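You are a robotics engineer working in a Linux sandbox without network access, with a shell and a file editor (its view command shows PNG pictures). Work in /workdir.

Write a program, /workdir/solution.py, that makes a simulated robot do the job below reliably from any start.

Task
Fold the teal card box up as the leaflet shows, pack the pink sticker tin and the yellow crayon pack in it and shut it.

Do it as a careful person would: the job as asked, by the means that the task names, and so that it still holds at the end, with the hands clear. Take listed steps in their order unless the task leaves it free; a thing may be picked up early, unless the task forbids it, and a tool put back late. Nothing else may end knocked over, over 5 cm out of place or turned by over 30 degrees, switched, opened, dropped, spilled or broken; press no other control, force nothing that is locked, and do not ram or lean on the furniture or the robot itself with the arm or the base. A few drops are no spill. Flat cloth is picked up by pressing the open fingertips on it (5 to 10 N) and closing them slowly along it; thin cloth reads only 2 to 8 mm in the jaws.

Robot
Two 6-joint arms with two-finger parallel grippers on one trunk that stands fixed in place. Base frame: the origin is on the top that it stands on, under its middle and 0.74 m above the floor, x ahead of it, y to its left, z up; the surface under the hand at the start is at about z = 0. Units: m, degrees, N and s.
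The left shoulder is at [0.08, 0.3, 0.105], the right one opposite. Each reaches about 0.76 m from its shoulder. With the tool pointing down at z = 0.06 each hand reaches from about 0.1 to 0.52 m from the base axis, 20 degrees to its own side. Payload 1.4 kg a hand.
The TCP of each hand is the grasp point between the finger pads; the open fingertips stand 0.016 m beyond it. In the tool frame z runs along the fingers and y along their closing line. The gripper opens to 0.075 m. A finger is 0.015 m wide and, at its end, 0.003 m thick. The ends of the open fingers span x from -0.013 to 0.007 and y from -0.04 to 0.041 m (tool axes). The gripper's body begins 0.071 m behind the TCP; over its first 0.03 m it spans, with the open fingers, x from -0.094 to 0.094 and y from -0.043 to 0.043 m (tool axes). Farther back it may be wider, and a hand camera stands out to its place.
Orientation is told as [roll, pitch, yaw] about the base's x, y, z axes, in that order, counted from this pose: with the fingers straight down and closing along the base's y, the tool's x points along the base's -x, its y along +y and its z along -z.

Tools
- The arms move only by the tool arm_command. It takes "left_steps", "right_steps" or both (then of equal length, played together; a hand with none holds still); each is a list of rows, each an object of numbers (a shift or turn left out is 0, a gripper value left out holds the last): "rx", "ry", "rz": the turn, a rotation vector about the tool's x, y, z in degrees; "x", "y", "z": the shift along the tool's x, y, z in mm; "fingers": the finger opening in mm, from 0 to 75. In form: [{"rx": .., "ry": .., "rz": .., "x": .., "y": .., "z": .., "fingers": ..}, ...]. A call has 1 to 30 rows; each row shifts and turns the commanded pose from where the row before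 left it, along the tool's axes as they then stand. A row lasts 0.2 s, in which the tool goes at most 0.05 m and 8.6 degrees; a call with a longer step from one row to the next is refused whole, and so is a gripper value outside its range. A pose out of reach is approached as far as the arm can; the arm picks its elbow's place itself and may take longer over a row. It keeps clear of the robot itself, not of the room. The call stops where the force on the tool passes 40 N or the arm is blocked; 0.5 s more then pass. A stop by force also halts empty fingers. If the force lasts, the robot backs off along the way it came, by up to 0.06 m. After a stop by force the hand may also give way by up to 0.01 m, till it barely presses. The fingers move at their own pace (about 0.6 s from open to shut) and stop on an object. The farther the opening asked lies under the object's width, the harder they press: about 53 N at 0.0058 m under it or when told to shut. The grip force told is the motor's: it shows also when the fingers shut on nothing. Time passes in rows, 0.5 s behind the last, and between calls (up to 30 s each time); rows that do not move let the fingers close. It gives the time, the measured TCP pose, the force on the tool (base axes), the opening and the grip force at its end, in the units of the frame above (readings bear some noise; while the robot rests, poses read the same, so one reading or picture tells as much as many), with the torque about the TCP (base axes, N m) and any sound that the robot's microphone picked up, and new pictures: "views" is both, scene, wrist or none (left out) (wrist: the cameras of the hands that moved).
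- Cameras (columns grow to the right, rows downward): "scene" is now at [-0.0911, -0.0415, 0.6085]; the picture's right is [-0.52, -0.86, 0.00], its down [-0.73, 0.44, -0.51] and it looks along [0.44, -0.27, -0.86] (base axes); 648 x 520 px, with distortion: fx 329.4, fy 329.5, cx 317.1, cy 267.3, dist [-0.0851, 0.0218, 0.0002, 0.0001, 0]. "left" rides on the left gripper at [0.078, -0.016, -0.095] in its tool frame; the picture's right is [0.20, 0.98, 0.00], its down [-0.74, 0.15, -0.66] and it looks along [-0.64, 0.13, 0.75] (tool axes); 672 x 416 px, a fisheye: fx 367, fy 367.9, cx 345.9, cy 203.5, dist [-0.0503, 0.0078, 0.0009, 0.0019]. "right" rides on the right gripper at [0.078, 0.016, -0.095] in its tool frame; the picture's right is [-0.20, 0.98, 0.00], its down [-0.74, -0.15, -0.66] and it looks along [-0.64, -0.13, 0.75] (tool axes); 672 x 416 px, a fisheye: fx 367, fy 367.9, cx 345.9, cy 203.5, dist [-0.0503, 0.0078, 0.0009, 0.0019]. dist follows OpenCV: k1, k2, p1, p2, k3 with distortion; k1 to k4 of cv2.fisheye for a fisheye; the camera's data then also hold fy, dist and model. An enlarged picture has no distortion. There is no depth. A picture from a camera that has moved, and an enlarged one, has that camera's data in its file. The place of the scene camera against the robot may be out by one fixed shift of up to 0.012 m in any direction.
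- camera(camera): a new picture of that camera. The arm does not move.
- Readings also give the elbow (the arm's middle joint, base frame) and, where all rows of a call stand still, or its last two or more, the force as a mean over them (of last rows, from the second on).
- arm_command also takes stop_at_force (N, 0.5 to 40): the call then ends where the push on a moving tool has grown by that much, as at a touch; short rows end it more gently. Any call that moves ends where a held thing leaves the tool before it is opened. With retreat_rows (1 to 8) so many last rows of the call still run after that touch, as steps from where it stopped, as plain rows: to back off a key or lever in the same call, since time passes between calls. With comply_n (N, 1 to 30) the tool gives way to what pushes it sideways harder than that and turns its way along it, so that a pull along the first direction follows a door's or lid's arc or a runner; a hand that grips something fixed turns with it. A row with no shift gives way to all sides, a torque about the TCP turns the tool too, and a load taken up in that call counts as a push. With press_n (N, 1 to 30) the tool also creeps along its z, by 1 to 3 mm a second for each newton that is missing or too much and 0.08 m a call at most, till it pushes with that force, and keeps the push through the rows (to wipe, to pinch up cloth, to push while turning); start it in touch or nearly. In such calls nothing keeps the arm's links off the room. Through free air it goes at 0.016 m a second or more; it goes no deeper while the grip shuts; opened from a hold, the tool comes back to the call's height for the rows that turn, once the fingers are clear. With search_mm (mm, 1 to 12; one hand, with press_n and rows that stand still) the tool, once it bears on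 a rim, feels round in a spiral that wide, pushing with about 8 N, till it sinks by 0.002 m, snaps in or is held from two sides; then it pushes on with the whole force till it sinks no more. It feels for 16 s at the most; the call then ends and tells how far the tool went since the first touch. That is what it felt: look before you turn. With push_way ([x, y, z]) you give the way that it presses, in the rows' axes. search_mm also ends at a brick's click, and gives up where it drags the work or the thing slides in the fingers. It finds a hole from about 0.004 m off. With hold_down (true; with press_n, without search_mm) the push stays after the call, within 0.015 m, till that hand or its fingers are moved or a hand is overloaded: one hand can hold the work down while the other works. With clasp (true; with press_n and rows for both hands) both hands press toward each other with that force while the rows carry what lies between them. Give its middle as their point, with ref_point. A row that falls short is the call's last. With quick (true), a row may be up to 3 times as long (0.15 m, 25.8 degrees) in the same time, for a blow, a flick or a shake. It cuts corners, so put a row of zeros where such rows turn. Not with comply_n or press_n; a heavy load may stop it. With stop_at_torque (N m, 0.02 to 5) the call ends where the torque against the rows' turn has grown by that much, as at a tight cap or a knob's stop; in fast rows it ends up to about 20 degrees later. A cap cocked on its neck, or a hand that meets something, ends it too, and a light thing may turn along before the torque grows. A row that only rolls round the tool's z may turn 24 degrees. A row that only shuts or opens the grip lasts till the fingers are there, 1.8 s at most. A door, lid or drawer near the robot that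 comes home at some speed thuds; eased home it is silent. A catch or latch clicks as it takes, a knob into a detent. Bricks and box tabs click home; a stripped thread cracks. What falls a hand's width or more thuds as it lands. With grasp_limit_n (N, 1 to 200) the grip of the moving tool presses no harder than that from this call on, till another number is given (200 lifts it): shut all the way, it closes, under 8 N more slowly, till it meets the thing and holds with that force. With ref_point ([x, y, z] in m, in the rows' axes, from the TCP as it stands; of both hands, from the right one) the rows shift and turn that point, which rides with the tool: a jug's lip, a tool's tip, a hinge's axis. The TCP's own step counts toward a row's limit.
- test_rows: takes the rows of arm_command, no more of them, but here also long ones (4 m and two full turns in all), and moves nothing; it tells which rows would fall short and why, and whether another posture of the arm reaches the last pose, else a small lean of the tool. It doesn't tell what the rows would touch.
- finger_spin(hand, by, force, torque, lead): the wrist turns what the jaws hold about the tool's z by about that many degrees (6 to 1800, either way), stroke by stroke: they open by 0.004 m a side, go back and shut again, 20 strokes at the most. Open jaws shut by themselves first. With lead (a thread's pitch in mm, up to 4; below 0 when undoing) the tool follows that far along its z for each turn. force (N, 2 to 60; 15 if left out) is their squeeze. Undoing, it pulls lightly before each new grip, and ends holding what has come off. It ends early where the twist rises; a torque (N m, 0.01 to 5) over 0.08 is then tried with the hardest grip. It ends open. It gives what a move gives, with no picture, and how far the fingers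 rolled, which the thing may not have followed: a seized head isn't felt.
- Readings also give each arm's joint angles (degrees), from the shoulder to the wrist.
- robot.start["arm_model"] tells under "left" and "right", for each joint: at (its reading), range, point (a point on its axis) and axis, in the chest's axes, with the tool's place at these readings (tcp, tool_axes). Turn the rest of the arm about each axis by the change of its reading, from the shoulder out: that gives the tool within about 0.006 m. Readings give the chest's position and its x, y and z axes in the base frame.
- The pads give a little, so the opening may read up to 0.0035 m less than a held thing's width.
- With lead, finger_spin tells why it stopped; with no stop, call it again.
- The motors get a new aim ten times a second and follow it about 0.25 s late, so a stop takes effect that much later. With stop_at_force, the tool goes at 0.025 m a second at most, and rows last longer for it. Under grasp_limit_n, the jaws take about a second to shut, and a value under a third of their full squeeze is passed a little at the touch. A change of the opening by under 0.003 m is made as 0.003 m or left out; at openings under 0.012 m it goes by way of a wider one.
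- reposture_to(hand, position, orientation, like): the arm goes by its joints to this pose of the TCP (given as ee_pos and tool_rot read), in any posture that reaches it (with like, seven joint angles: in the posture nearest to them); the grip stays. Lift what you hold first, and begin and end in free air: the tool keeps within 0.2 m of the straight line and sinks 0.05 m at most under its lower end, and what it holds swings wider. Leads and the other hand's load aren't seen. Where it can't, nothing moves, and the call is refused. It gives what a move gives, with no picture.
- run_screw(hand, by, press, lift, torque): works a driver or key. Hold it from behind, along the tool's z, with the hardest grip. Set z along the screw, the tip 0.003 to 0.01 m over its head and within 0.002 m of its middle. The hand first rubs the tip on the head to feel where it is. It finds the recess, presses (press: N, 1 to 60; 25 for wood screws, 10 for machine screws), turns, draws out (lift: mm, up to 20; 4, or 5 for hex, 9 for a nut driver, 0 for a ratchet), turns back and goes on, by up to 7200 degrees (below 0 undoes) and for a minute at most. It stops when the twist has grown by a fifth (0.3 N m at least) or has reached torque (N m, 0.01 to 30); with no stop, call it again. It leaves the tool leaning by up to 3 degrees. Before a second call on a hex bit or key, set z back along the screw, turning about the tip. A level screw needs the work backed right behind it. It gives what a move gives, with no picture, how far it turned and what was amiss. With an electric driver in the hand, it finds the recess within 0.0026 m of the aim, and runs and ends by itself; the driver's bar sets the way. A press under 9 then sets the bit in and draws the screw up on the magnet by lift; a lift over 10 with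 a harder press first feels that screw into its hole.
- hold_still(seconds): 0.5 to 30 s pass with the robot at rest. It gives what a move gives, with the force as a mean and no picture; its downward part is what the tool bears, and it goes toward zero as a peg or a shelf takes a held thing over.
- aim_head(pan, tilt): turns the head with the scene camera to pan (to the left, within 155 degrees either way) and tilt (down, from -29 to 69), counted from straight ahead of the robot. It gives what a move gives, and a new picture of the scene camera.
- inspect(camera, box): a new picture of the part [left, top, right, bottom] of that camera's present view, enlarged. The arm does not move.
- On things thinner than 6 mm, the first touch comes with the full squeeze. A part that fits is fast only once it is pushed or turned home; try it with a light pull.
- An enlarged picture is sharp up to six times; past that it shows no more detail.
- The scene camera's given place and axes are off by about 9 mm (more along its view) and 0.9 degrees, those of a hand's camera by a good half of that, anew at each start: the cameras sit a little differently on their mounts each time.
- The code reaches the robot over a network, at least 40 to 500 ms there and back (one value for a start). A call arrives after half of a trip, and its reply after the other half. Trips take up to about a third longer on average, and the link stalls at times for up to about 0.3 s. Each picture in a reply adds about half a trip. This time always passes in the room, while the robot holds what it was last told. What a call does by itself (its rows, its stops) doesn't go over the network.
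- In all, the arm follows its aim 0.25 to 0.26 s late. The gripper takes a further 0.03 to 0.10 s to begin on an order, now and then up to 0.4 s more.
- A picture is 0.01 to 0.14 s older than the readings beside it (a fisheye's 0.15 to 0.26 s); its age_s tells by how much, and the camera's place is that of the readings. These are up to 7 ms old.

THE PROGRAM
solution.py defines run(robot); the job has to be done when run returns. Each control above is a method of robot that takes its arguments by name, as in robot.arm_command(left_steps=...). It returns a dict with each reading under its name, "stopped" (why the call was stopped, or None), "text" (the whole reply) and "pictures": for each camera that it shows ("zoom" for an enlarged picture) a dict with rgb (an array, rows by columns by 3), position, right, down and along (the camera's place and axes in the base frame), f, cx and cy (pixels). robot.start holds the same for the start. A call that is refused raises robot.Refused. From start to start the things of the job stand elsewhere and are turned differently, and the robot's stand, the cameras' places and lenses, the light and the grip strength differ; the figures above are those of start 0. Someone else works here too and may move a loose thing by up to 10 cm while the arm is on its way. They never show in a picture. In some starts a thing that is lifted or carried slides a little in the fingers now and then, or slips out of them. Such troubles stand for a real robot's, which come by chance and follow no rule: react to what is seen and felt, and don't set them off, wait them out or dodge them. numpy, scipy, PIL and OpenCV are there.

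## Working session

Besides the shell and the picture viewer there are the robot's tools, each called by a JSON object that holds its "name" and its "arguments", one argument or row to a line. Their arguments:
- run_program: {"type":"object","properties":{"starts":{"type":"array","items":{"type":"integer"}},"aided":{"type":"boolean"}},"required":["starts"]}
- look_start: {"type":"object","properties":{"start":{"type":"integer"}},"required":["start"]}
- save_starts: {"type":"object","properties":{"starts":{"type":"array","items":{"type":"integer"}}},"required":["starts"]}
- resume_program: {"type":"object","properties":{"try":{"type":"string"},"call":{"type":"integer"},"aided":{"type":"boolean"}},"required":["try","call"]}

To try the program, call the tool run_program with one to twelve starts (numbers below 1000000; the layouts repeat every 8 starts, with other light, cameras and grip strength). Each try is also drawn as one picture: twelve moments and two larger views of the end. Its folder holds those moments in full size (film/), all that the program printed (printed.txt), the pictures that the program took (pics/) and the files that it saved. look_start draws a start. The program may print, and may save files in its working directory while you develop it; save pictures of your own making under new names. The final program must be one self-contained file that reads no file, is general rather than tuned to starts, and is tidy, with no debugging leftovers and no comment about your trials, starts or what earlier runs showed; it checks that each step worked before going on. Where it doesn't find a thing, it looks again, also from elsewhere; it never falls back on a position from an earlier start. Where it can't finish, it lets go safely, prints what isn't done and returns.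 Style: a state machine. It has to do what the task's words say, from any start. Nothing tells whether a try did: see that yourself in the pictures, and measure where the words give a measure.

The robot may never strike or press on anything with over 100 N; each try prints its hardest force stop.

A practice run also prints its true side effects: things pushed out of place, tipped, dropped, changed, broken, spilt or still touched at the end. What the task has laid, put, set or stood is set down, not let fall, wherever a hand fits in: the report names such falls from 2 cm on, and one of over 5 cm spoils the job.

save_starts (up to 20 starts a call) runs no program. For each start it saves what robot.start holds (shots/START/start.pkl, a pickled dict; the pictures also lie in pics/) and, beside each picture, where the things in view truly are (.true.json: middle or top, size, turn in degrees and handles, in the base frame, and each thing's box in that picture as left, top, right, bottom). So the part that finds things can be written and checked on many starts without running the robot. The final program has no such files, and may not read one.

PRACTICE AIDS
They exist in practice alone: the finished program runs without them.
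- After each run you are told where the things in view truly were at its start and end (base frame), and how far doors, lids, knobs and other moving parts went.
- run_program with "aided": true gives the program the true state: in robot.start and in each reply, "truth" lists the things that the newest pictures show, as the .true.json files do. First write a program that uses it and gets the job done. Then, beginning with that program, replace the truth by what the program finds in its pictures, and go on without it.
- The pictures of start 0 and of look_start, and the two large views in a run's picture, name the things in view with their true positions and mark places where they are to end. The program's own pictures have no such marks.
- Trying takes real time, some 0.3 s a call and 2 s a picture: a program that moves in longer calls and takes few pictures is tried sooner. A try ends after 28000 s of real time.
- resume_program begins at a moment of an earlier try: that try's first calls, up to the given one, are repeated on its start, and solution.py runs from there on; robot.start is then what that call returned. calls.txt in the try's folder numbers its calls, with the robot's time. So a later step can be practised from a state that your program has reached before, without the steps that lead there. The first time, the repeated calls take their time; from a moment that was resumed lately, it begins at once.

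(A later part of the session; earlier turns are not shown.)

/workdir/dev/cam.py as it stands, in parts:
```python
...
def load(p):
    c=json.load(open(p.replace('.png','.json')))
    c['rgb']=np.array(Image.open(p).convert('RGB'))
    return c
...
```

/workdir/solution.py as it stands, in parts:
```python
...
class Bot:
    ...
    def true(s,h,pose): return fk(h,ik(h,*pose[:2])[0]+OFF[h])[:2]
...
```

```bash
cd /workdir && ls . dev runs && cat dev/mk.sh dev/lib1.py dev/kin2.py dev/e5.py
```

```text
.:
__pycache__
dev
pics
runs
shots
solution.py
start0

dev:
cam.py
e1.py
e2.py
e3.py
e4.py
e5.py
kin.py
kin2.py
lib0.py
lib1.py
mk.sh
mont.py
vis0.py

runs:
002_start0
003_start6
004_start6
005_start6
006_start6
007_start6
008_start6
009_start6
010_start6
011_start6
012_start6
013_start6
#!/bin/bash
cd /workdir; cat "$@" > solution.py; python3 -m py_compile solution.py
import numpy as np, pickle
from scipy.spatial.transform import Rotation as Rot
np.set_printoptions(precision=1,suppress=True,linewidth=160)
R0=np.diag([-1.,1.,-1.])
def rpy(r,p,y): return Rot.from_euler('xyz',[r,p,y],degrees=True).as_matrix()@R0
def rv(v): return Rot.from_rotvec(np.radians(v)).as_matrix()
def Rz(a): return rv([0,0,a])
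def pose_of(r,h): return np.array(r[h+'_ee_pos'],float), rpy(*r[h+'_tool_rot'])
TIP=np.array([-0.001,0,0.016])
def tool(yaw,lean_to=0,lean=0):
    a=np.radians(lean_to); return rv(np.array([-np.sin(a),np.cos(a),0])*lean)@rpy(0,0,yaw)
def at(tip,R,g=None,off=TIP): return (np.array(tip,float)-R@off,R,g)
OFF={'left':np.radians([1.52,0.82,0.05,2.93,0.81,1.5]),'right':np.radians([0.27,0.7,-0.1,0.26,-1.92,-1.97])}
class Bot:
    def __init__(s,robot):
        s.r=robot; s.last=robot.start; s.log=[]; s.truth={}
        s.cmd={h:pose_of(s.last,h) for h in('left','right')}
        s.note(robot.start); s.txt=open('out.txt','w')
    def p(s,*a): print(*a,file=s.txt,flush=True)
    def note(s,r):
        if 'left_ee_pos' in r: s.last=r
        for t in r.get('truth') or []: s.truth[t['name']]=t
        s.seen=[t['name'] for t in r.get('truth') or []]
        if 'scene' in r.get('pictures',{}): s.scene=r['pictures']['scene']
        s.log.append({k:v for k,v in r.items() if k not in('pictures','text')})
        return r
    def save(s): pickle.dump(s.log,open('log.pkl','wb'))
    def true(s,h,pose): return fk(h,ik(h,*pose[:2])[0]+OFF[h])[:2]
    def now(s,h): return s.true(h,pose_of(s.last,h))
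    def aim(s,h): return s.true(h,s.cmd[h])
    def tip(s,h,off=TIP): p,R=s.now(h); return p+R@off
    def rows(s,h,way,step=0.03,turn=7.0):
        p,R=s.aim(h); cp,cR=s.cmd[h]; out=[]
        for w in way:
            q=np.array(w[0],float) if w[0] is not None else p; S=w[1] if w[1] is not None else R
            g=w[2] if len(w)>2 else None
            rot=Rot.from_matrix(R.T@S).as_rotvec(degrees=True)
            n=max(1,int(np.ceil(max(np.linalg.norm(q-p)/step,np.linalg.norm(rot)/turn)-1e-6))); d=(q-p)/n
            for i in range(n):
                p=p+d; R=R@rv(rot/n); j=ik(h,p,R)[0]-OFF[h]; np_,nR=fk(h,j)[:2]; m=min(ik(h,np_,nR)[1],ik(h,p,R)[1]+5)
                t=cR.T@(np_-cp)*1000; r=Rot.from_matrix(cR.T@nR).as_rotvec(degrees=True)
                row=dict(x=t[0],y=t[1],z=t[2],rx=r[0],ry=r[1],rz=r[2])
                if g is not None: row['fingers']=g
                out.append(({k:float(v) for k,v in row.items()},np_,nR,m)); cp,cR=np_,nR
        return out
    def go(s,h,way,step=0.03,turn=7.0,**kw):
        rows=s.rows(h,way,step,turn)
        if min(x[3] for x in rows)<1: s.p('REACH',h,[round(x[3]) for x in rows])
        if 'press_n' in kw: kw['push_way']=list(map(float,s.cmd[h][1].T@kw.get('push_way',[0,0,-1])))
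        for i in range(0,len(rows),30):
            c=rows[i:i+30]; k=dict(kw)
            if i+30<len(rows): k.pop('views',None)
            r=s.note(s.r.arm_command(**{h+'_steps':[x[0] for x in c]},**k))
            s.cmd[h]=c[-1][1:3]
            short=[v for k,v in r.items() if 'out of reach' in k]
            if short or r['stopped']:
                s.p('STOP',short,r['stopped']); s.cmd[h]=pose_of(r,h); break
            if 'press_n' in kw: s.cmd[h][0][2]=r[h+'_ee_pos'][2]
        return r
    def box(s):
        t=s.truth['teal card box']; return np.array([*t['centre'][:2],0]),t['yaw']
    def B(s,u,v,z): c,y=s.box(); return c+Rz(y)@np.array([u,v,z])/1000
    def U(s,P): c,y=s.box(); return Rz(-y)@(P-c)*1000
    def ang(s,n): return s.truth['teal card box '+n]['now']
    def show(s,h,tag='',off=TIP):
        r=s.last; p,R=s.aim(h); b=s.truth['teal card box']
        s.p(tag,h[0],'uvz',s.U(s.tip(h,off)),'cmd',s.U(p+R@off),'F',r[h+'_ft_force'],'box',b['centre'],b['yaw'],b['tilt'],{n[14:]:s.truth[n]['now'] for n in s.seen if 'now' in s.truth[n] and abs(s.truth[n]['now'])>0.5},*[v for k,v in r.items() if 'sound' in k or 'hear' in k])
    def zoom(s,P,w=80):
        c=s.scene; d=np.array(P)-c['position']
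        a,e=(d@c['right'])/(d@c['along']),(d@c['down'])/(d@c['along']); k=c['dist']; r2=a*a+e*e; q=1+k[0]*r2+k[1]*r2*r2
        u=np.clip(c['cx']+c['f']*a*q,w,648-w); v=np.clip(c['cy']+c['f']*e*q,w*.8,520-w*.8)
        return s.note(s.r.inspect(camera='scene',box=[int(u-w),int(v-w*.8),int(u+w),int(v+w*.8)]))
import numpy as np, math
from scipy.spatial.transform import Rotation as Rot
BASE={'left':np.array([0.06,0.3]),'right':np.array([0.06,-0.3])}
L1,L2,L3,LZ,LX,SH_R,SH_Z,BEND=0.264,0.2522,0.0739,0.1665,0.0441,0.02,0.105,math.radians(13.76)
LIM=np.radians([[-148,148],[-88,118],[2,175],[-88,88],[-88,88],[-118,118]])
UP=np.array([0,0,1.])
def cr(a,b): return np.array([a[1]*b[2]-a[2]*b[1],a[2]*b[0]-a[0]*b[2],a[0]*b[1]-a[1]*b[0]])
def ik(h,p,R):
    W=np.asarray(p)-R[:,2]*LZ-R[:,0]*LX
    d=W[:2]-BASE[h]; az=math.atan2(d[1],d[0]); r=math.hypot(*d)
    er=np.array([math.cos(az),math.sin(az),0]); et=np.array([-er[1],er[0],0])
    z=R[:,2]; s=math.atan2(z@er,z[2])%(2*math.pi)
    j5=math.asin(max(-1,min(1,z@et)))
    n=er*math.cos(s)-UP*math.sin(s)
    j6=math.atan2(R[:,0]@cr(z,n),R[:,0]@n)
    qr=r-SH_R-L3*math.sin(s); qz=W[2]-SH_Z-L3*math.cos(s)
    c=(qr*qr+qz*qz-L1*L1-L2*L2)/(2*L1*L2)
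    e=math.acos(max(-1,min(1,c)))
    j2=math.atan2(qr,qz)-math.atan2(L2*math.sin(e),L1+L2*math.cos(e))
    q=np.array([az,j2,e+BEND,s-j2-e-BEND,j5,j6])
    return q,math.degrees(min((q-LIM[:,0]).min(),(LIM[:,1]-q).min(),e-0.26))-500*max(0,abs(c)-1)
def fk(h,q):
    er=np.array([math.cos(q[0]),math.sin(q[0]),0]); et=np.array([-er[1],er[0],0])
    d=lambda a: er*math.sin(a)+UP*math.cos(a)
    s=q[1]+q[2]+q[3]
    S=np.array([*BASE[h],SH_Z])+er*SH_R; E=S+L1*d(q[1]); K=E+L2*d(q[1]+q[2]-BEND); W=K+L3*d(s)
    n=d(s+math.pi/2); z=d(s)*math.cos(q[4])+et*math.sin(q[4])
    x=n*math.cos(q[5])+cr(z,n)*math.sin(q[5])
    R=np.stack([x,cr(z,x),z],1)
    return W+z*LZ+x*LX,R,np.array([[*BASE[h],0.06],S,E,K,W,W]),np.array([UP,et,et,et,cr(d(s),et),z])
def run(robot):
    b=Bot(robot); B=b.B
    b.note(robot.camera(camera='scene'))
    h='right'; y=b.box()[1]; off=TIP+[0,0.039,0]
    b.go(h,[(None,None)]*8,press_n=25); b.show(h,'down',off)
    r=b.go(h,[(None,None,0)]*6,press_n=25,grasp_limit_n=12); b.p(r['right_finger_gap'],r['right_gripper_force'])
    off=TIP+[0,r['right_finger_gap']/2+0.0015,0]; b.show(h,'pinch',off)
    for a in range(3,50,5):
        p,R=b.aim(h); t=p+R@off
        r=b.go(h,[at(t,tool(90+y,y,-a),None,off)],turn=2.5,press_n=25); b.show(h,'%d gap %.1f %.1f'%(a,r['right_finger_gap']*1000,r['right_gripper_force']),off)
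        if r['right_finger_gap']<0.045: break
    robot.camera(camera='right')
    b.go(h,[(None,None,75)]*3); b.show(h,'open',off)
    b.note(robot.hold_still(seconds=5)); b.show(h,'wait',off)
    b.save()
```

```bash
cd /workdir && cat dev/vis0.py dev/cam.py dev/mont.py; ls runs/013_start6 runs/013_start6/*; cat runs/013_start6/out.txt
```

```text
import numpy as np, cv2
from scipy.spatial.transform import Rotation as Rot
from cam import *
HALF=np.array([[0,-204],[32.2,-204],[34.2,-207],[65.6,-207],[67.2,-204],[85,-204],[87.7,-141.4],[92,-141.4],[93.8,-139.2],[136.5,-139.2],[146.3,-119],[146.3,-79.7],[148.2,-79.5],[148.2,79.5],[146.3,79.6],[146.3,118.7],[136.3,138.8],[93.9,138.8],[90.4,140.7],[86.8,141.1],[86.9,146.6],[96.2,148.8],[106.2,155.6],[115.9,166.9],[125.9,182.6],[135.8,201.9],[135.8,267.6],[87,287.1],[86.8,294.4],[81.3,294.8],[70,343.7],[0,343.7]])/1000
OUT=np.vstack([HALF,(HALF*[-1,1])[::-1]])
def samples(poly,step=0.004):
    P=[];N=[]
    for a,b in zip(poly,np.roll(poly,-1,0)):
        L=np.linalg.norm(b-a)
        if L<0.006: continue
        n=max(1,int(L/step)); t=(np.arange(n)+.5)/n; d=(b-a)/L
        P.append(a+np.outer(t,b-a)); N.append(np.tile([d[1],-d[0]],(n,1)))
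    return np.vstack(P),np.vstack(N)
def teal(rgb):
    f=cv2.GaussianBlur(rgb.astype(np.float32),(0,0),0.8)
    m=(f[...,1]+f[...,2])/2
    return (m-f[...,0])/(m+f[...,0]+12), f.mean(2)
def moved(c,x):
    R=Rot.from_rotvec(x[:3]).as_matrix(); d=dict(c)
    for k in('right','down','along'): d[k]=R@np.array(c[k])
    d['position']=np.array(c['position'])+x[3:6]
    return d
def bil(im,uv): 
    return cv2.remap(im,uv[...,0].astype(np.float32),uv[...,1].astype(np.float32),cv2.INTER_LINEAR,borderMode=cv2.BORDER_CONSTANT,borderValue=float('nan'))
def fitcam(c,box,x=None,sig=(0.07,0.02),spans=(50,35,25,16,10,7,5,4,3)):
    T,Bn=teal(c['rgb']); p,n=samples(OUT); a=np.radians(box[2]); R=np.array([[np.cos(a),-np.sin(a)],[np.sin(a),np.cos(a)]])
    P=np.c_[p@R.T+box[:2],np.full(len(p),0.003)]; N=np.c_[n@R.T,np.zeros(len(p))]
    x=np.zeros(6) if x is None else x.copy(); W0=np.r_[[1/sig[0]]*3,[1/sig[1]]*3]
    lit=np.nanmedian(Bn[(T<0.05)&(Bn>np.percentile(Bn,60))])
    gm=((Bn<0.48*lit)&(T<0.12)).astype(np.uint8); gm=cv2.morphologyEx(gm,cv2.MORPH_OPEN,np.ones((9,9))); gm=cv2.dilate(gm,np.ones((7,7))).astype(np.float32)
    for s in spans:
        cc=moved(c,x); uv=project(cc,P); tn=project(cc,P+0.001*np.cross([0,0,1],N))-uv
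        nn=np.stack([tn[:,1],-tn[:,0]],1); nn/=np.linalg.norm(nn,axis=1,keepdims=True)+1e-9
        nn*=np.sign(((project(cc,P+0.001*N)-uv)*nn).sum(1))[:,None]
        t=np.arange(-s-2,s+2.1,0.5); q=uv[:,None]+nn[:,None]*t[None,:,None]
        v=bil(T,q); g=bil(gm,q)
        hit=(v[:,:-1]>0.17)&(v[:,1:]<=0.17)&(g[:,1:]<0.5)
        pos=t[:-1]+0.5*(v[:,:-1]-0.17)/(v[:,:-1]-v[:,1:]+1e-9)
        d=np.where(hit,np.abs(pos),1e9); k=d.argmin(1); ok=d.min(1)<s; e=pos[np.arange(len(k)),k]
        tgt=uv+nn*e[:,None]
        for it in range(4):
            f=lambda x:((project(moved(c,x),P[ok])-tgt[ok])*nn[ok]).sum(1)
            r=f(x); J=np.stack([(f(x+np.eye(6)[i]*1e-5)-r)/1e-5 for i in range(6)],1)
            w=1/(1+(r/(0.25*s))**2)/(max(s*0.5,2))**2
            x=x-np.linalg.solve((J.T*w)@J+np.diag(W0**2),(J.T*w)@r+W0**2*x)
    r=f(x); C=np.linalg.inv((J.T*w)@J+np.diag(W0**2))
    return x,int((np.abs(r)<1.5).sum()),float(np.median(np.abs(r))),C,project(moved(c,x),P)
import numpy as np, cv2, json
from PIL import Image
def load(p):
    c=json.load(open(p.replace('.png','.json')))
    c['rgb']=np.array(Image.open(p).convert('RGB'))
    return c
def project(c,P):
    P=np.asarray(P,float)
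    d=P-np.array(c['position'])
    x=d@np.array(c['right']);y=d@np.array(c['down']);z=d@np.array(c['along'])
    k=c.get('dist'); f=c['f']; fy=c.get('fy',f)
    if c.get('model')=='fisheye':
        r=np.hypot(x,y)+1e-12; t=np.arctan2(r,z); t2=t*t
        td=t*(1+t2*(k[0]+t2*(k[1]+t2*(k[2]+t2*k[3]))))
        a,b=x/r*td,y/r*td
        bad=t>1.35
    else:
        bad=z<0.02
        z=np.maximum(z,0.02); a,b=x/z,y/z
        if k is not None:
            r2=a*a+b*b; s=1+r2*(k[0]+r2*(k[1]+r2*k[4]))
            a,b=a*s+2*k[2]*a*b+k[3]*(r2+2*a*a), b*s+k[2]*(r2+2*b*b)+2*k[3]*a*b
    uv=np.stack([a*f+c['cx'],b*fy+c['cy']],-1)
    uv[bad]=-1e4
    return uv
def topview(c,x0=-0.15,x1=0.75,y0=-0.75,y1=0.65,res=0.002,z=0.0):
    X,Y=np.meshgrid(np.arange(x1,x0,-res),np.arange(y1,y0,-res),indexing='ij')
    uv=project(c,np.stack([X,Y,np.full_like(X,z)],-1)).astype(np.float32)
    return cv2.remap(c['rgb'],uv[...,0],uv[...,1],cv2.INTER_LINEAR)
import sys,glob
from PIL import Image, ImageDraw
def mont(fs,cols=3,scale=1.0,out='/tmp/m0.png',crop=None):
    ims=[Image.open(f).convert('RGB') for f in fs]
    if crop: ims=[i.crop(crop) for i in ims]
    W=int(max(i.size[0] for i in ims)*scale);H=int(max(i.size[1] for i in ims)*scale)
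    rows=(len(ims)+cols-1)//cols
    o=Image.new('RGB',(W*cols,H*rows))
    for k,(i,f) in enumerate(zip(ims,fs)):
        i=i.resize((int(i.size[0]*scale),int(i.size[1]*scale)),Image.LANCZOS)
        ImageDraw.Draw(i).text((3,3),f.split('/')[-1][:-4],fill=(255,0,0))
        o.paste(i,((k%cols)*W,(k//cols)*H))
    o.save(out)
if __name__=='__main__':
    mont(sys.argv[3:],int(sys.argv[1]),float(sys.argv[2]))
runs/013_start6/calls.txt
runs/013_start6/film.png
runs/013_start6/log.pkl
runs/013_start6/out.txt
runs/013_start6/printed.txt
runs/013_start6/solution.py

runs/013_start6:
calls.txt
film
film.png
log.pkl
out.txt
pics
printed.txt
solution.py

runs/013_start6/film:
00_0s.png
01_7s.png
02_7s.png
03_7s.png
04_7s.png
05_15s.png
06_15s.png
07_21s.png
08_21s.png
09_28s.png
10_28s.png
11_28s.png

runs/013_start6/pics:
004_scene.json
004_scene.png
013_right.json
013_right.png
down r uvz [ 76.1 -31.7  -2.5] cmd [ 78.3 -29.7  -2.7] F [2.6, 3.1, 25.5] box [0.214, -0.122, 0.002] 1.0 0 {}
0.0687 14.0
pinch r uvz [ 76.7 -32.3  -2.7] cmd [ 81.4 -29.7  -3.1] F [2.9, 3.8, 24.8] box [0.214, -0.122, 0.002] 1.0 0 {}
3 gap 68.3 13.1 r uvz [ 76.8 -32.6  -2.9] cmd [ 81.4 -29.7  -3.5] F [1.4, 4.1, 29.1] box [0.214, -0.122, 0.002] 1.0 0 {'right side': 6.1}
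8 gap 68.3 11.4 r uvz [ 76.6 -32.6  -3.3] cmd [ 81.4 -29.7  -3.9] F [-0.5, 4.0, 28.6] box [0.214, -0.122, 0.002] 1.0 0 {'right side': 12.2}
13 gap 67.7 8.5 r uvz [ 76.8 -32.9  -3.4] cmd [ 81.4 -29.7  -3.8] F [-3.4, 2.7, 28.0] box [0.214, -0.122, 0.002] 1.0 0 {'right side': 18.6}
18 gap 41.5 0.0 r uvz [ 69.3 -31.5  -4.6] cmd [ 75.4 -28.6  -5.2] F [-7.2, 2.2, 24.1] box [0.22, -0.123, 0.002] 1.0 0 {'right side': 5.0}
open r uvz [ 83.2 -30.8  -1. ] cmd [ 74.4 -28.6  -5.2] F [-3.0, 1.9, 23.5] box [0.221, -0.123, 0.002] 1.0 0 {'right side': 5.0}
wait r uvz [ 83.3 -30.9  -1. ] cmd [ 74.4 -28.6  -5.2] F [-3.7, 1.3, 23.7] box [0.221, -0.123, 0.002] 1.0 0 {'right side': 5.0}
```

View /workdir/start0/pics/000_scene.png

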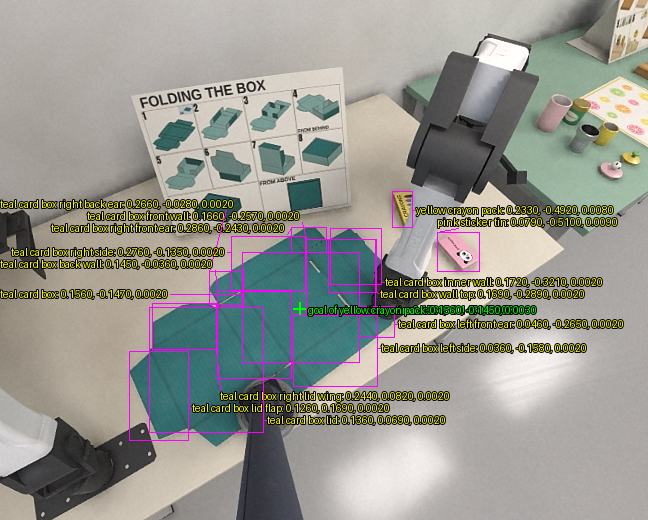

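View /workdir/runs/013_start6/film.png

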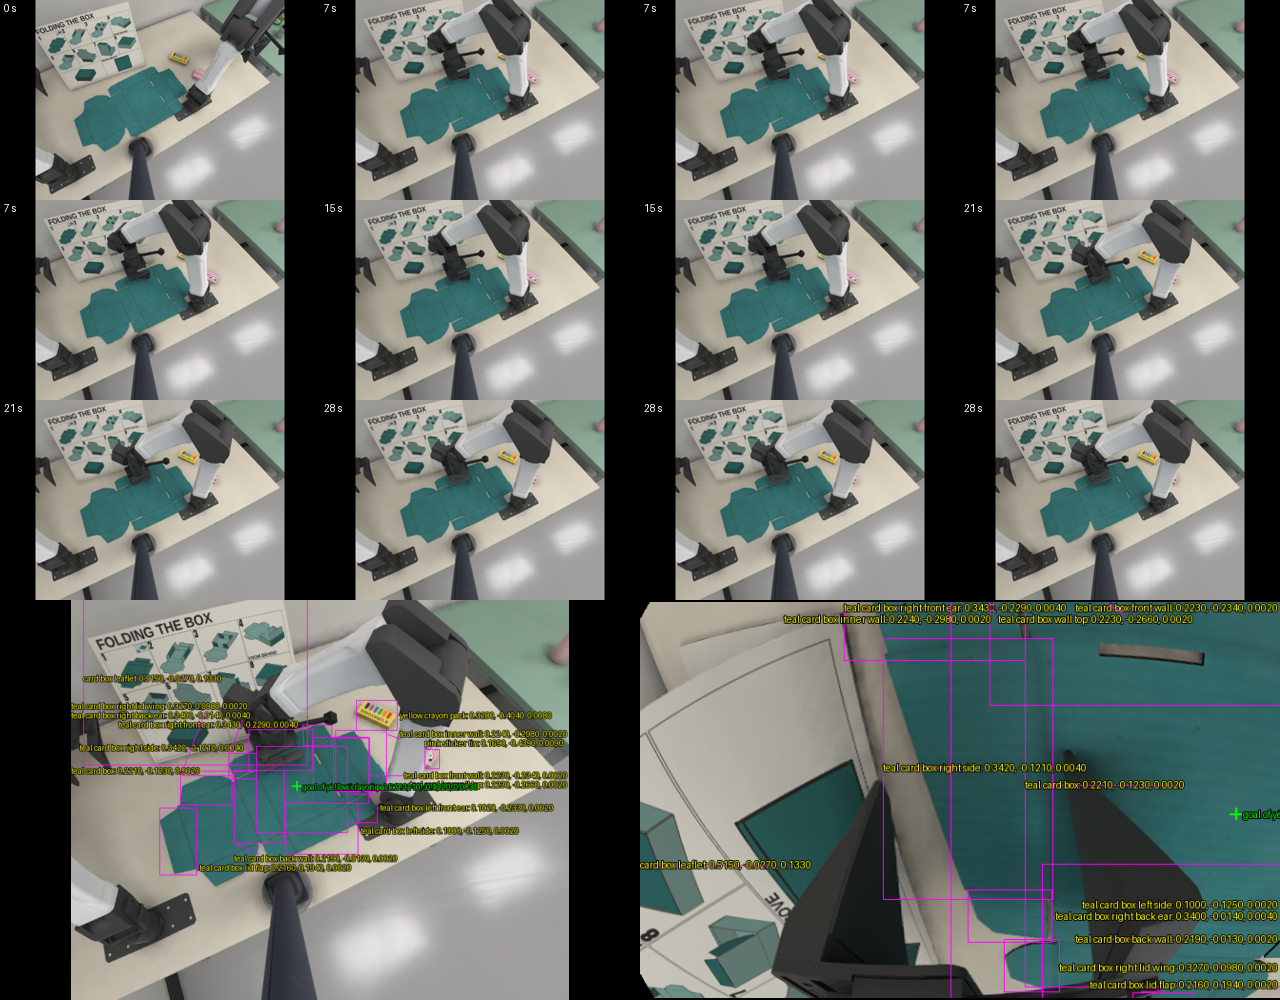

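```bash
cd /workdir && cat runs/013_start6/printed.txt runs/013_start6/calls.txt; python3 -c "
import json
d=json.load(open('shots/6/pics/000_scene.true.json'))
print(json.dumps(d)[:7000])"; ls shots/6 shots/6/pics; cat runs/012_start6/solution.py | tail -30
```

```text
1 1.1 s aim_head
2 6.7 s arm_command
3 6.7 s camera
4 8.9 s arm_command
5 15.4 s arm_command
6 16.4 s arm_command
7 17.3 s arm_command
8 18.3 s arm_command
9 20.7 s arm_command
10 20.8 s camera
11 22.1 s arm_command
12 27.7 s hold_still
{"time_s": 0.0, "things": [{"name": "teal card box", "centre": [0.214, -0.122, 0.002], "size": [0.183, 0.163, 0.003], "yaw": 1.0, "tilt": 0, "foot_top_z": [0.0, 0.003], "box": [223, 201, 345, 316]}, {"name": "pink sticker tin", "centre": [0.169, -0.439, 0.009], "size": [0.085, 0.054, 0.017], "yaw": 30.0, "tilt": 0, "foot_top_z": [0.0, 0.017], "box": [408, 179, 441, 208]}, {"name": "teal card box inside", "top": [0.214, -0.12, 0.003], "size": [0.156, 0.126], "yaw": 1.0}, {"name": "yellow crayon pack", "centre": [0.328, -0.404, 0.008], "size": [0.1, 0.05, 0.016], "yaw": 32.0, "tilt": 0, "foot_top_z": [0.0, 0.016], "box": [347, 135, 400, 172]}, {"name": "teal card box right lid wing", "centre": [0.321, 0.099, 0.002], "handles": [[0.341, 0.114, 0.002]], "moves": "turns", "axis": [0.01, -1.0, 0.0], "pivot": [0.299, 0.096, 0.002], "now": 0.0, "shut_open": [90.0, 0.0], "box": [126, 248, 194, 290]}, {"name": "teal card box lid flap", "centre": [0.211, 0.196, 0.002], "handles": [[0.211, 0.213, 0.002]], "moves": "turns", "axis": [1.0, 0.01, 0.0], "pivot": [0.211, 0.171, 0.002], "now": 0.0, "shut_open": [90.0, 0.0], "box": [100, 294, 152, 382]}, {"name": "teal card box lid", "centre": [0.212, 0.095, 0.002], "moves": "turns", "axis": [1.0, 0.01, 0.0], "pivot": [0.213, 0.018, 0.002],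 "now": 0.0, "shut_open": [90.0, 0.0], "box": [122, 253, 235, 377]}, {"name": "teal card box right back ear", "centre": [0.334, -0.013, 0.002], "handles": [[0.329, 0.01, 0.002]], "moves": "turns", "axis": [1.0, 0.01, 0.0], "pivot": [0.335, -0.042, 0.002], "now": 0.0, "shut_open": [90.0, 0.0], "box": [188, 216, 224, 250]}, {"name": "card box leaflet", "centre": [0.515, -0.027, 0.133], "size": [0.42, 0.193, 0.265], "yaw": -98.0, "tilt": 0, "foot_top_z": [0.0, 0.265], "box": [-17, 4, 287, 236]}, {"name": "teal card box left lid wing", "centre": [0.102, 0.097, 0.002], "handles": [[0.083, 0.111, 0.002]], "moves": "turns", "axis": [-0.01, 1.0, 0.0], "pivot": [0.125, 0.094, 0.002], "now": 0.0, "shut_open": [90.0, 0.0], "box": [157, 331, 234, 395]}, {"name": "teal card box back wall", "centre": [0.213, -0.011, 0.002], "moves": "turns", "axis": [1.0, 0.01, 0.0], "pivot": [0.213, -0.04, 0.002], "now": -0.0, "shut_open": [90.0, 0.0], "box": [195, 238, 266, 333]}, {"name": "teal card box inner wall", "centre": [0.216, -0.297, 0.002], "handles": [[0.216, -0.317, 0.002]], "moves": "turns", "axis": [-1.0, -0.01, 0.0], "pivot": [0.216, -0.268, 0.002], "now": -0.0, "shut_open": [90.0, 0.0], "box": [324, 177, 396, 254]}, {"name": "teal card box wall top", "centre": [0.216, -0.265, 0.002], "moves": "turns", "axis": [-1.0, -0.01, 0.0], "pivot": [0.216, -0.261, 0.002], "now": -0.0, "shut_open": [90.0, 0.0], "box": [322, 188, 373, 256]}, {"name": "teal card box left front ear", "centre": [0.095, -0.231, 0.002], "handles": [[0.106, -0.253, 0.002]], "moves": "turns", "axis": [-1.0, -0.01, 0.0], "pivot": [0.094, -0.201, 0.002], "now": -0.0, "shut_open": [90.0, 0.0], "box": [344, 258, 385, 297]}, {"name": "teal card box right side", "centre": [0.335, -0.12, 0.002], "moves": "turns", "axis": [0.01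, -1.0, 0.0], "pivot": [0.306, -0.121, 0.002], "now": -0.0, "shut_open": [90.0, 0.0], "box": [213, 182, 295, 237]}, {"name": "teal card box front wall", "centre": [0.215, -0.232, 0.002], "moves": "turns", "axis": [-1.0, -0.01, 0.0], "pivot": [0.215, -0.203, 0.002], "now": -0.0, "shut_open": [90.0, 0.0], "box": [296, 188, 372, 272]}]}
shots/6:
pics
start.pkl

shots/6/pics:
000_left.json
000_left.png
000_left.true.json
000_right.json
000_right.png
000_right.true.json
000_scene.json
000_scene.png
000_scene.true.json
    qr=r-SH_R-L3*math.sin(s); qz=W[2]-SH_Z-L3*math.cos(s)
    c=(qr*qr+qz*qz-L1*L1-L2*L2)/(2*L1*L2)
    e=math.acos(max(-1,min(1,c)))
    j2=math.atan2(qr,qz)-math.atan2(L2*math.sin(e),L1+L2*math.cos(e))
    q=np.array([az,j2,e+BEND,s-j2-e-BEND,j5,j6])
    return q,math.degrees(min((q-LIM[:,0]).min(),(LIM[:,1]-q).min(),e-0.26))-500*max(0,abs(c)-1)
def fk(h,q):
    er=np.array([math.cos(q[0]),math.sin(q[0]),0]); et=np.array([-er[1],er[0],0])
    d=lambda a: er*math.sin(a)+UP*math.cos(a)
    s=q[1]+q[2]+q[3]
    S=np.array([*BASE[h],SH_Z])+er*SH_R; E=S+L1*d(q[1]); K=E+L2*d(q[1]+q[2]-BEND); W=K+L3*d(s)
    n=d(s+math.pi/2); z=d(s)*math.cos(q[4])+et*math.sin(q[4])
    x=n*math.cos(q[5])+cr(z,n)*math.sin(q[5])
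    R=np.stack([x,cr(z,x),z],1)
    return W+z*LZ+x*LX,R,np.array([[*BASE[h],0.06],S,E,K,W,W]),np.array([UP,et,et,et,cr(d(s),et),z])
def run(robot):
    b=Bot(robot); B=b.B
    b.note(robot.aim_head(pan=-25,tilt=66))
    h='right'; y=b.box()[1]; RR=tool(90+y,y,2); off=TIP+[0,0.039,0]
    b.go(h,[at([0.27,-0.45,0.12],tool(0),75),at([0.27,-0.25,0.1],tool(45)),at(B(78,-30,40),RR,75,off),at(B(78,-30,9),RR,75,off)]); b.show(h,'over',off)
    b.go(h,[(None,None)]*6,press_n=10,views='wrist'); b.show(h,'down',off)
    r=b.go(h,[(None,None,0)]*6,press_n=10,grasp_limit_n=6,views='wrist'); b.p(r['right_finger_gap'],r['right_gripper_force'])
    off=TIP+[0,r['right_finger_gap']/2+0.0015,0]; b.show(h,'pinch',off)
    for a in range(6,60,8):
        p,R=b.aim(h); t=p+R@off
        r=b.go(h,[at(t,tool(90+y,y,-a),None,off)],turn=2,press_n=10); b.show(h,'%d gap %.1f'%(a,r['right_finger_gap']*1000),off)
    b.note(robot.camera(camera='scene'));robot.camera(camera='right')
    b.go(h,[(None,None,75)]*3); b.show(h,'open',off)
    b.note(robot.hold_still(seconds=5)); b.show(h,'wait',off)
    b.save()
```

```bash
cd /workdir && python3 - <<'E'
import pickle,json
for s in range(8):
    d=pickle.load(open(f'shots/{s}/start.pkl','rb'))
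    print(s,d['left_ee_pos'],d['left_tool_rot'],d['right_ee_pos'],d['right_tool_rot'],d['head pan, tilt'],d['chest position'])
print(d.keys())
E
python3 dev/mont.py 4 0.62 $(for s in 0 1 2 3 4 5 6 7; do echo shots/$s/pics/000_scene.png; done)
```

```text
0 [0.399, 0.2977, 0.122] [-0.2, -0.2, 0.1] [0.1586, -0.5398, 0.1308] [-0.6, 0.2, -0.2] [-31.1, 59.0] [-0.0, 0.0002, 0.1052]
1 [0.3977, 0.298, 0.1316] [-0.2, 0.0, 0.1] [0.3974, -0.2983, 0.1311] [0.1, 0.1, -0.1] [-2.0, 66.5] [-0.0, -0.0001, 0.1051]
2 [0.3052, 0.2978, 0.1463] [-0.2, 0.4, 0.1] [0.3994, -0.2978, 0.1303] [0.2, -0.4, -0.1] [16.9, 68.8] [-0.0, -0.0003, 0.105]
3 [0.3991, 0.2978, 0.1228] [-0.2, -0.3, 0.1] [0.3976, -0.2983, 0.1312] [0.1, 0.1, -0.2] [-0.3, 68.4] [-0.0, -0.0001, 0.1051]
4 [0.306, 0.2978, 0.144] [-0.2, 0.3, 0.1] [0.3982, -0.2979, 0.1309] [0.2, 0.0, 0.0] [5.0, 64.5] [0.0001, -0.0001, 0.1051]
5 [0.3987, 0.298, 0.1333] [-0.1, -0.1, 0.2] [0.1585, -0.5399, 0.1308] [-0.6, 0.3, -0.2] [-38.3, 62.2] [0.0002, -0.0, 0.1051]
6 [0.3996, 0.2978, 0.1127] [-0.1, -0.3, 0.1] [0.0861, -0.6386, 0.1311] [-0.4, 0.1, -0.1] [-29.6, 65.2] [0.0001, 0.0, 0.1048]
7 [0.3003, 0.242, 0.1809] [-7.8, -27.7, 1.8] [0.1579, -0.5389, 0.1309] [-0.3, 0.4, 0.0] [-37.1, 47.9] [-0.0, 0.0001, 0.1049]
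dict_keys(['stopped', 'text', 'time_s', 'left_ee_pos', 'left_tool_rot', 'left_ft_force', 'left_ft_torque', 'left_finger_gap', 'left_gripper_force', 'left_joint angles', 'left_elbow', 'right_ee_pos', 'right_tool_rot', 'right_ft_force', 'right_ft_torque', 'right_finger_gap', 'right_gripper_force', 'right_joint angles', 'right_elbow', 'chest position', 'chest axes', 'head pan, tilt', 'pictures', 'arm_model'])
```

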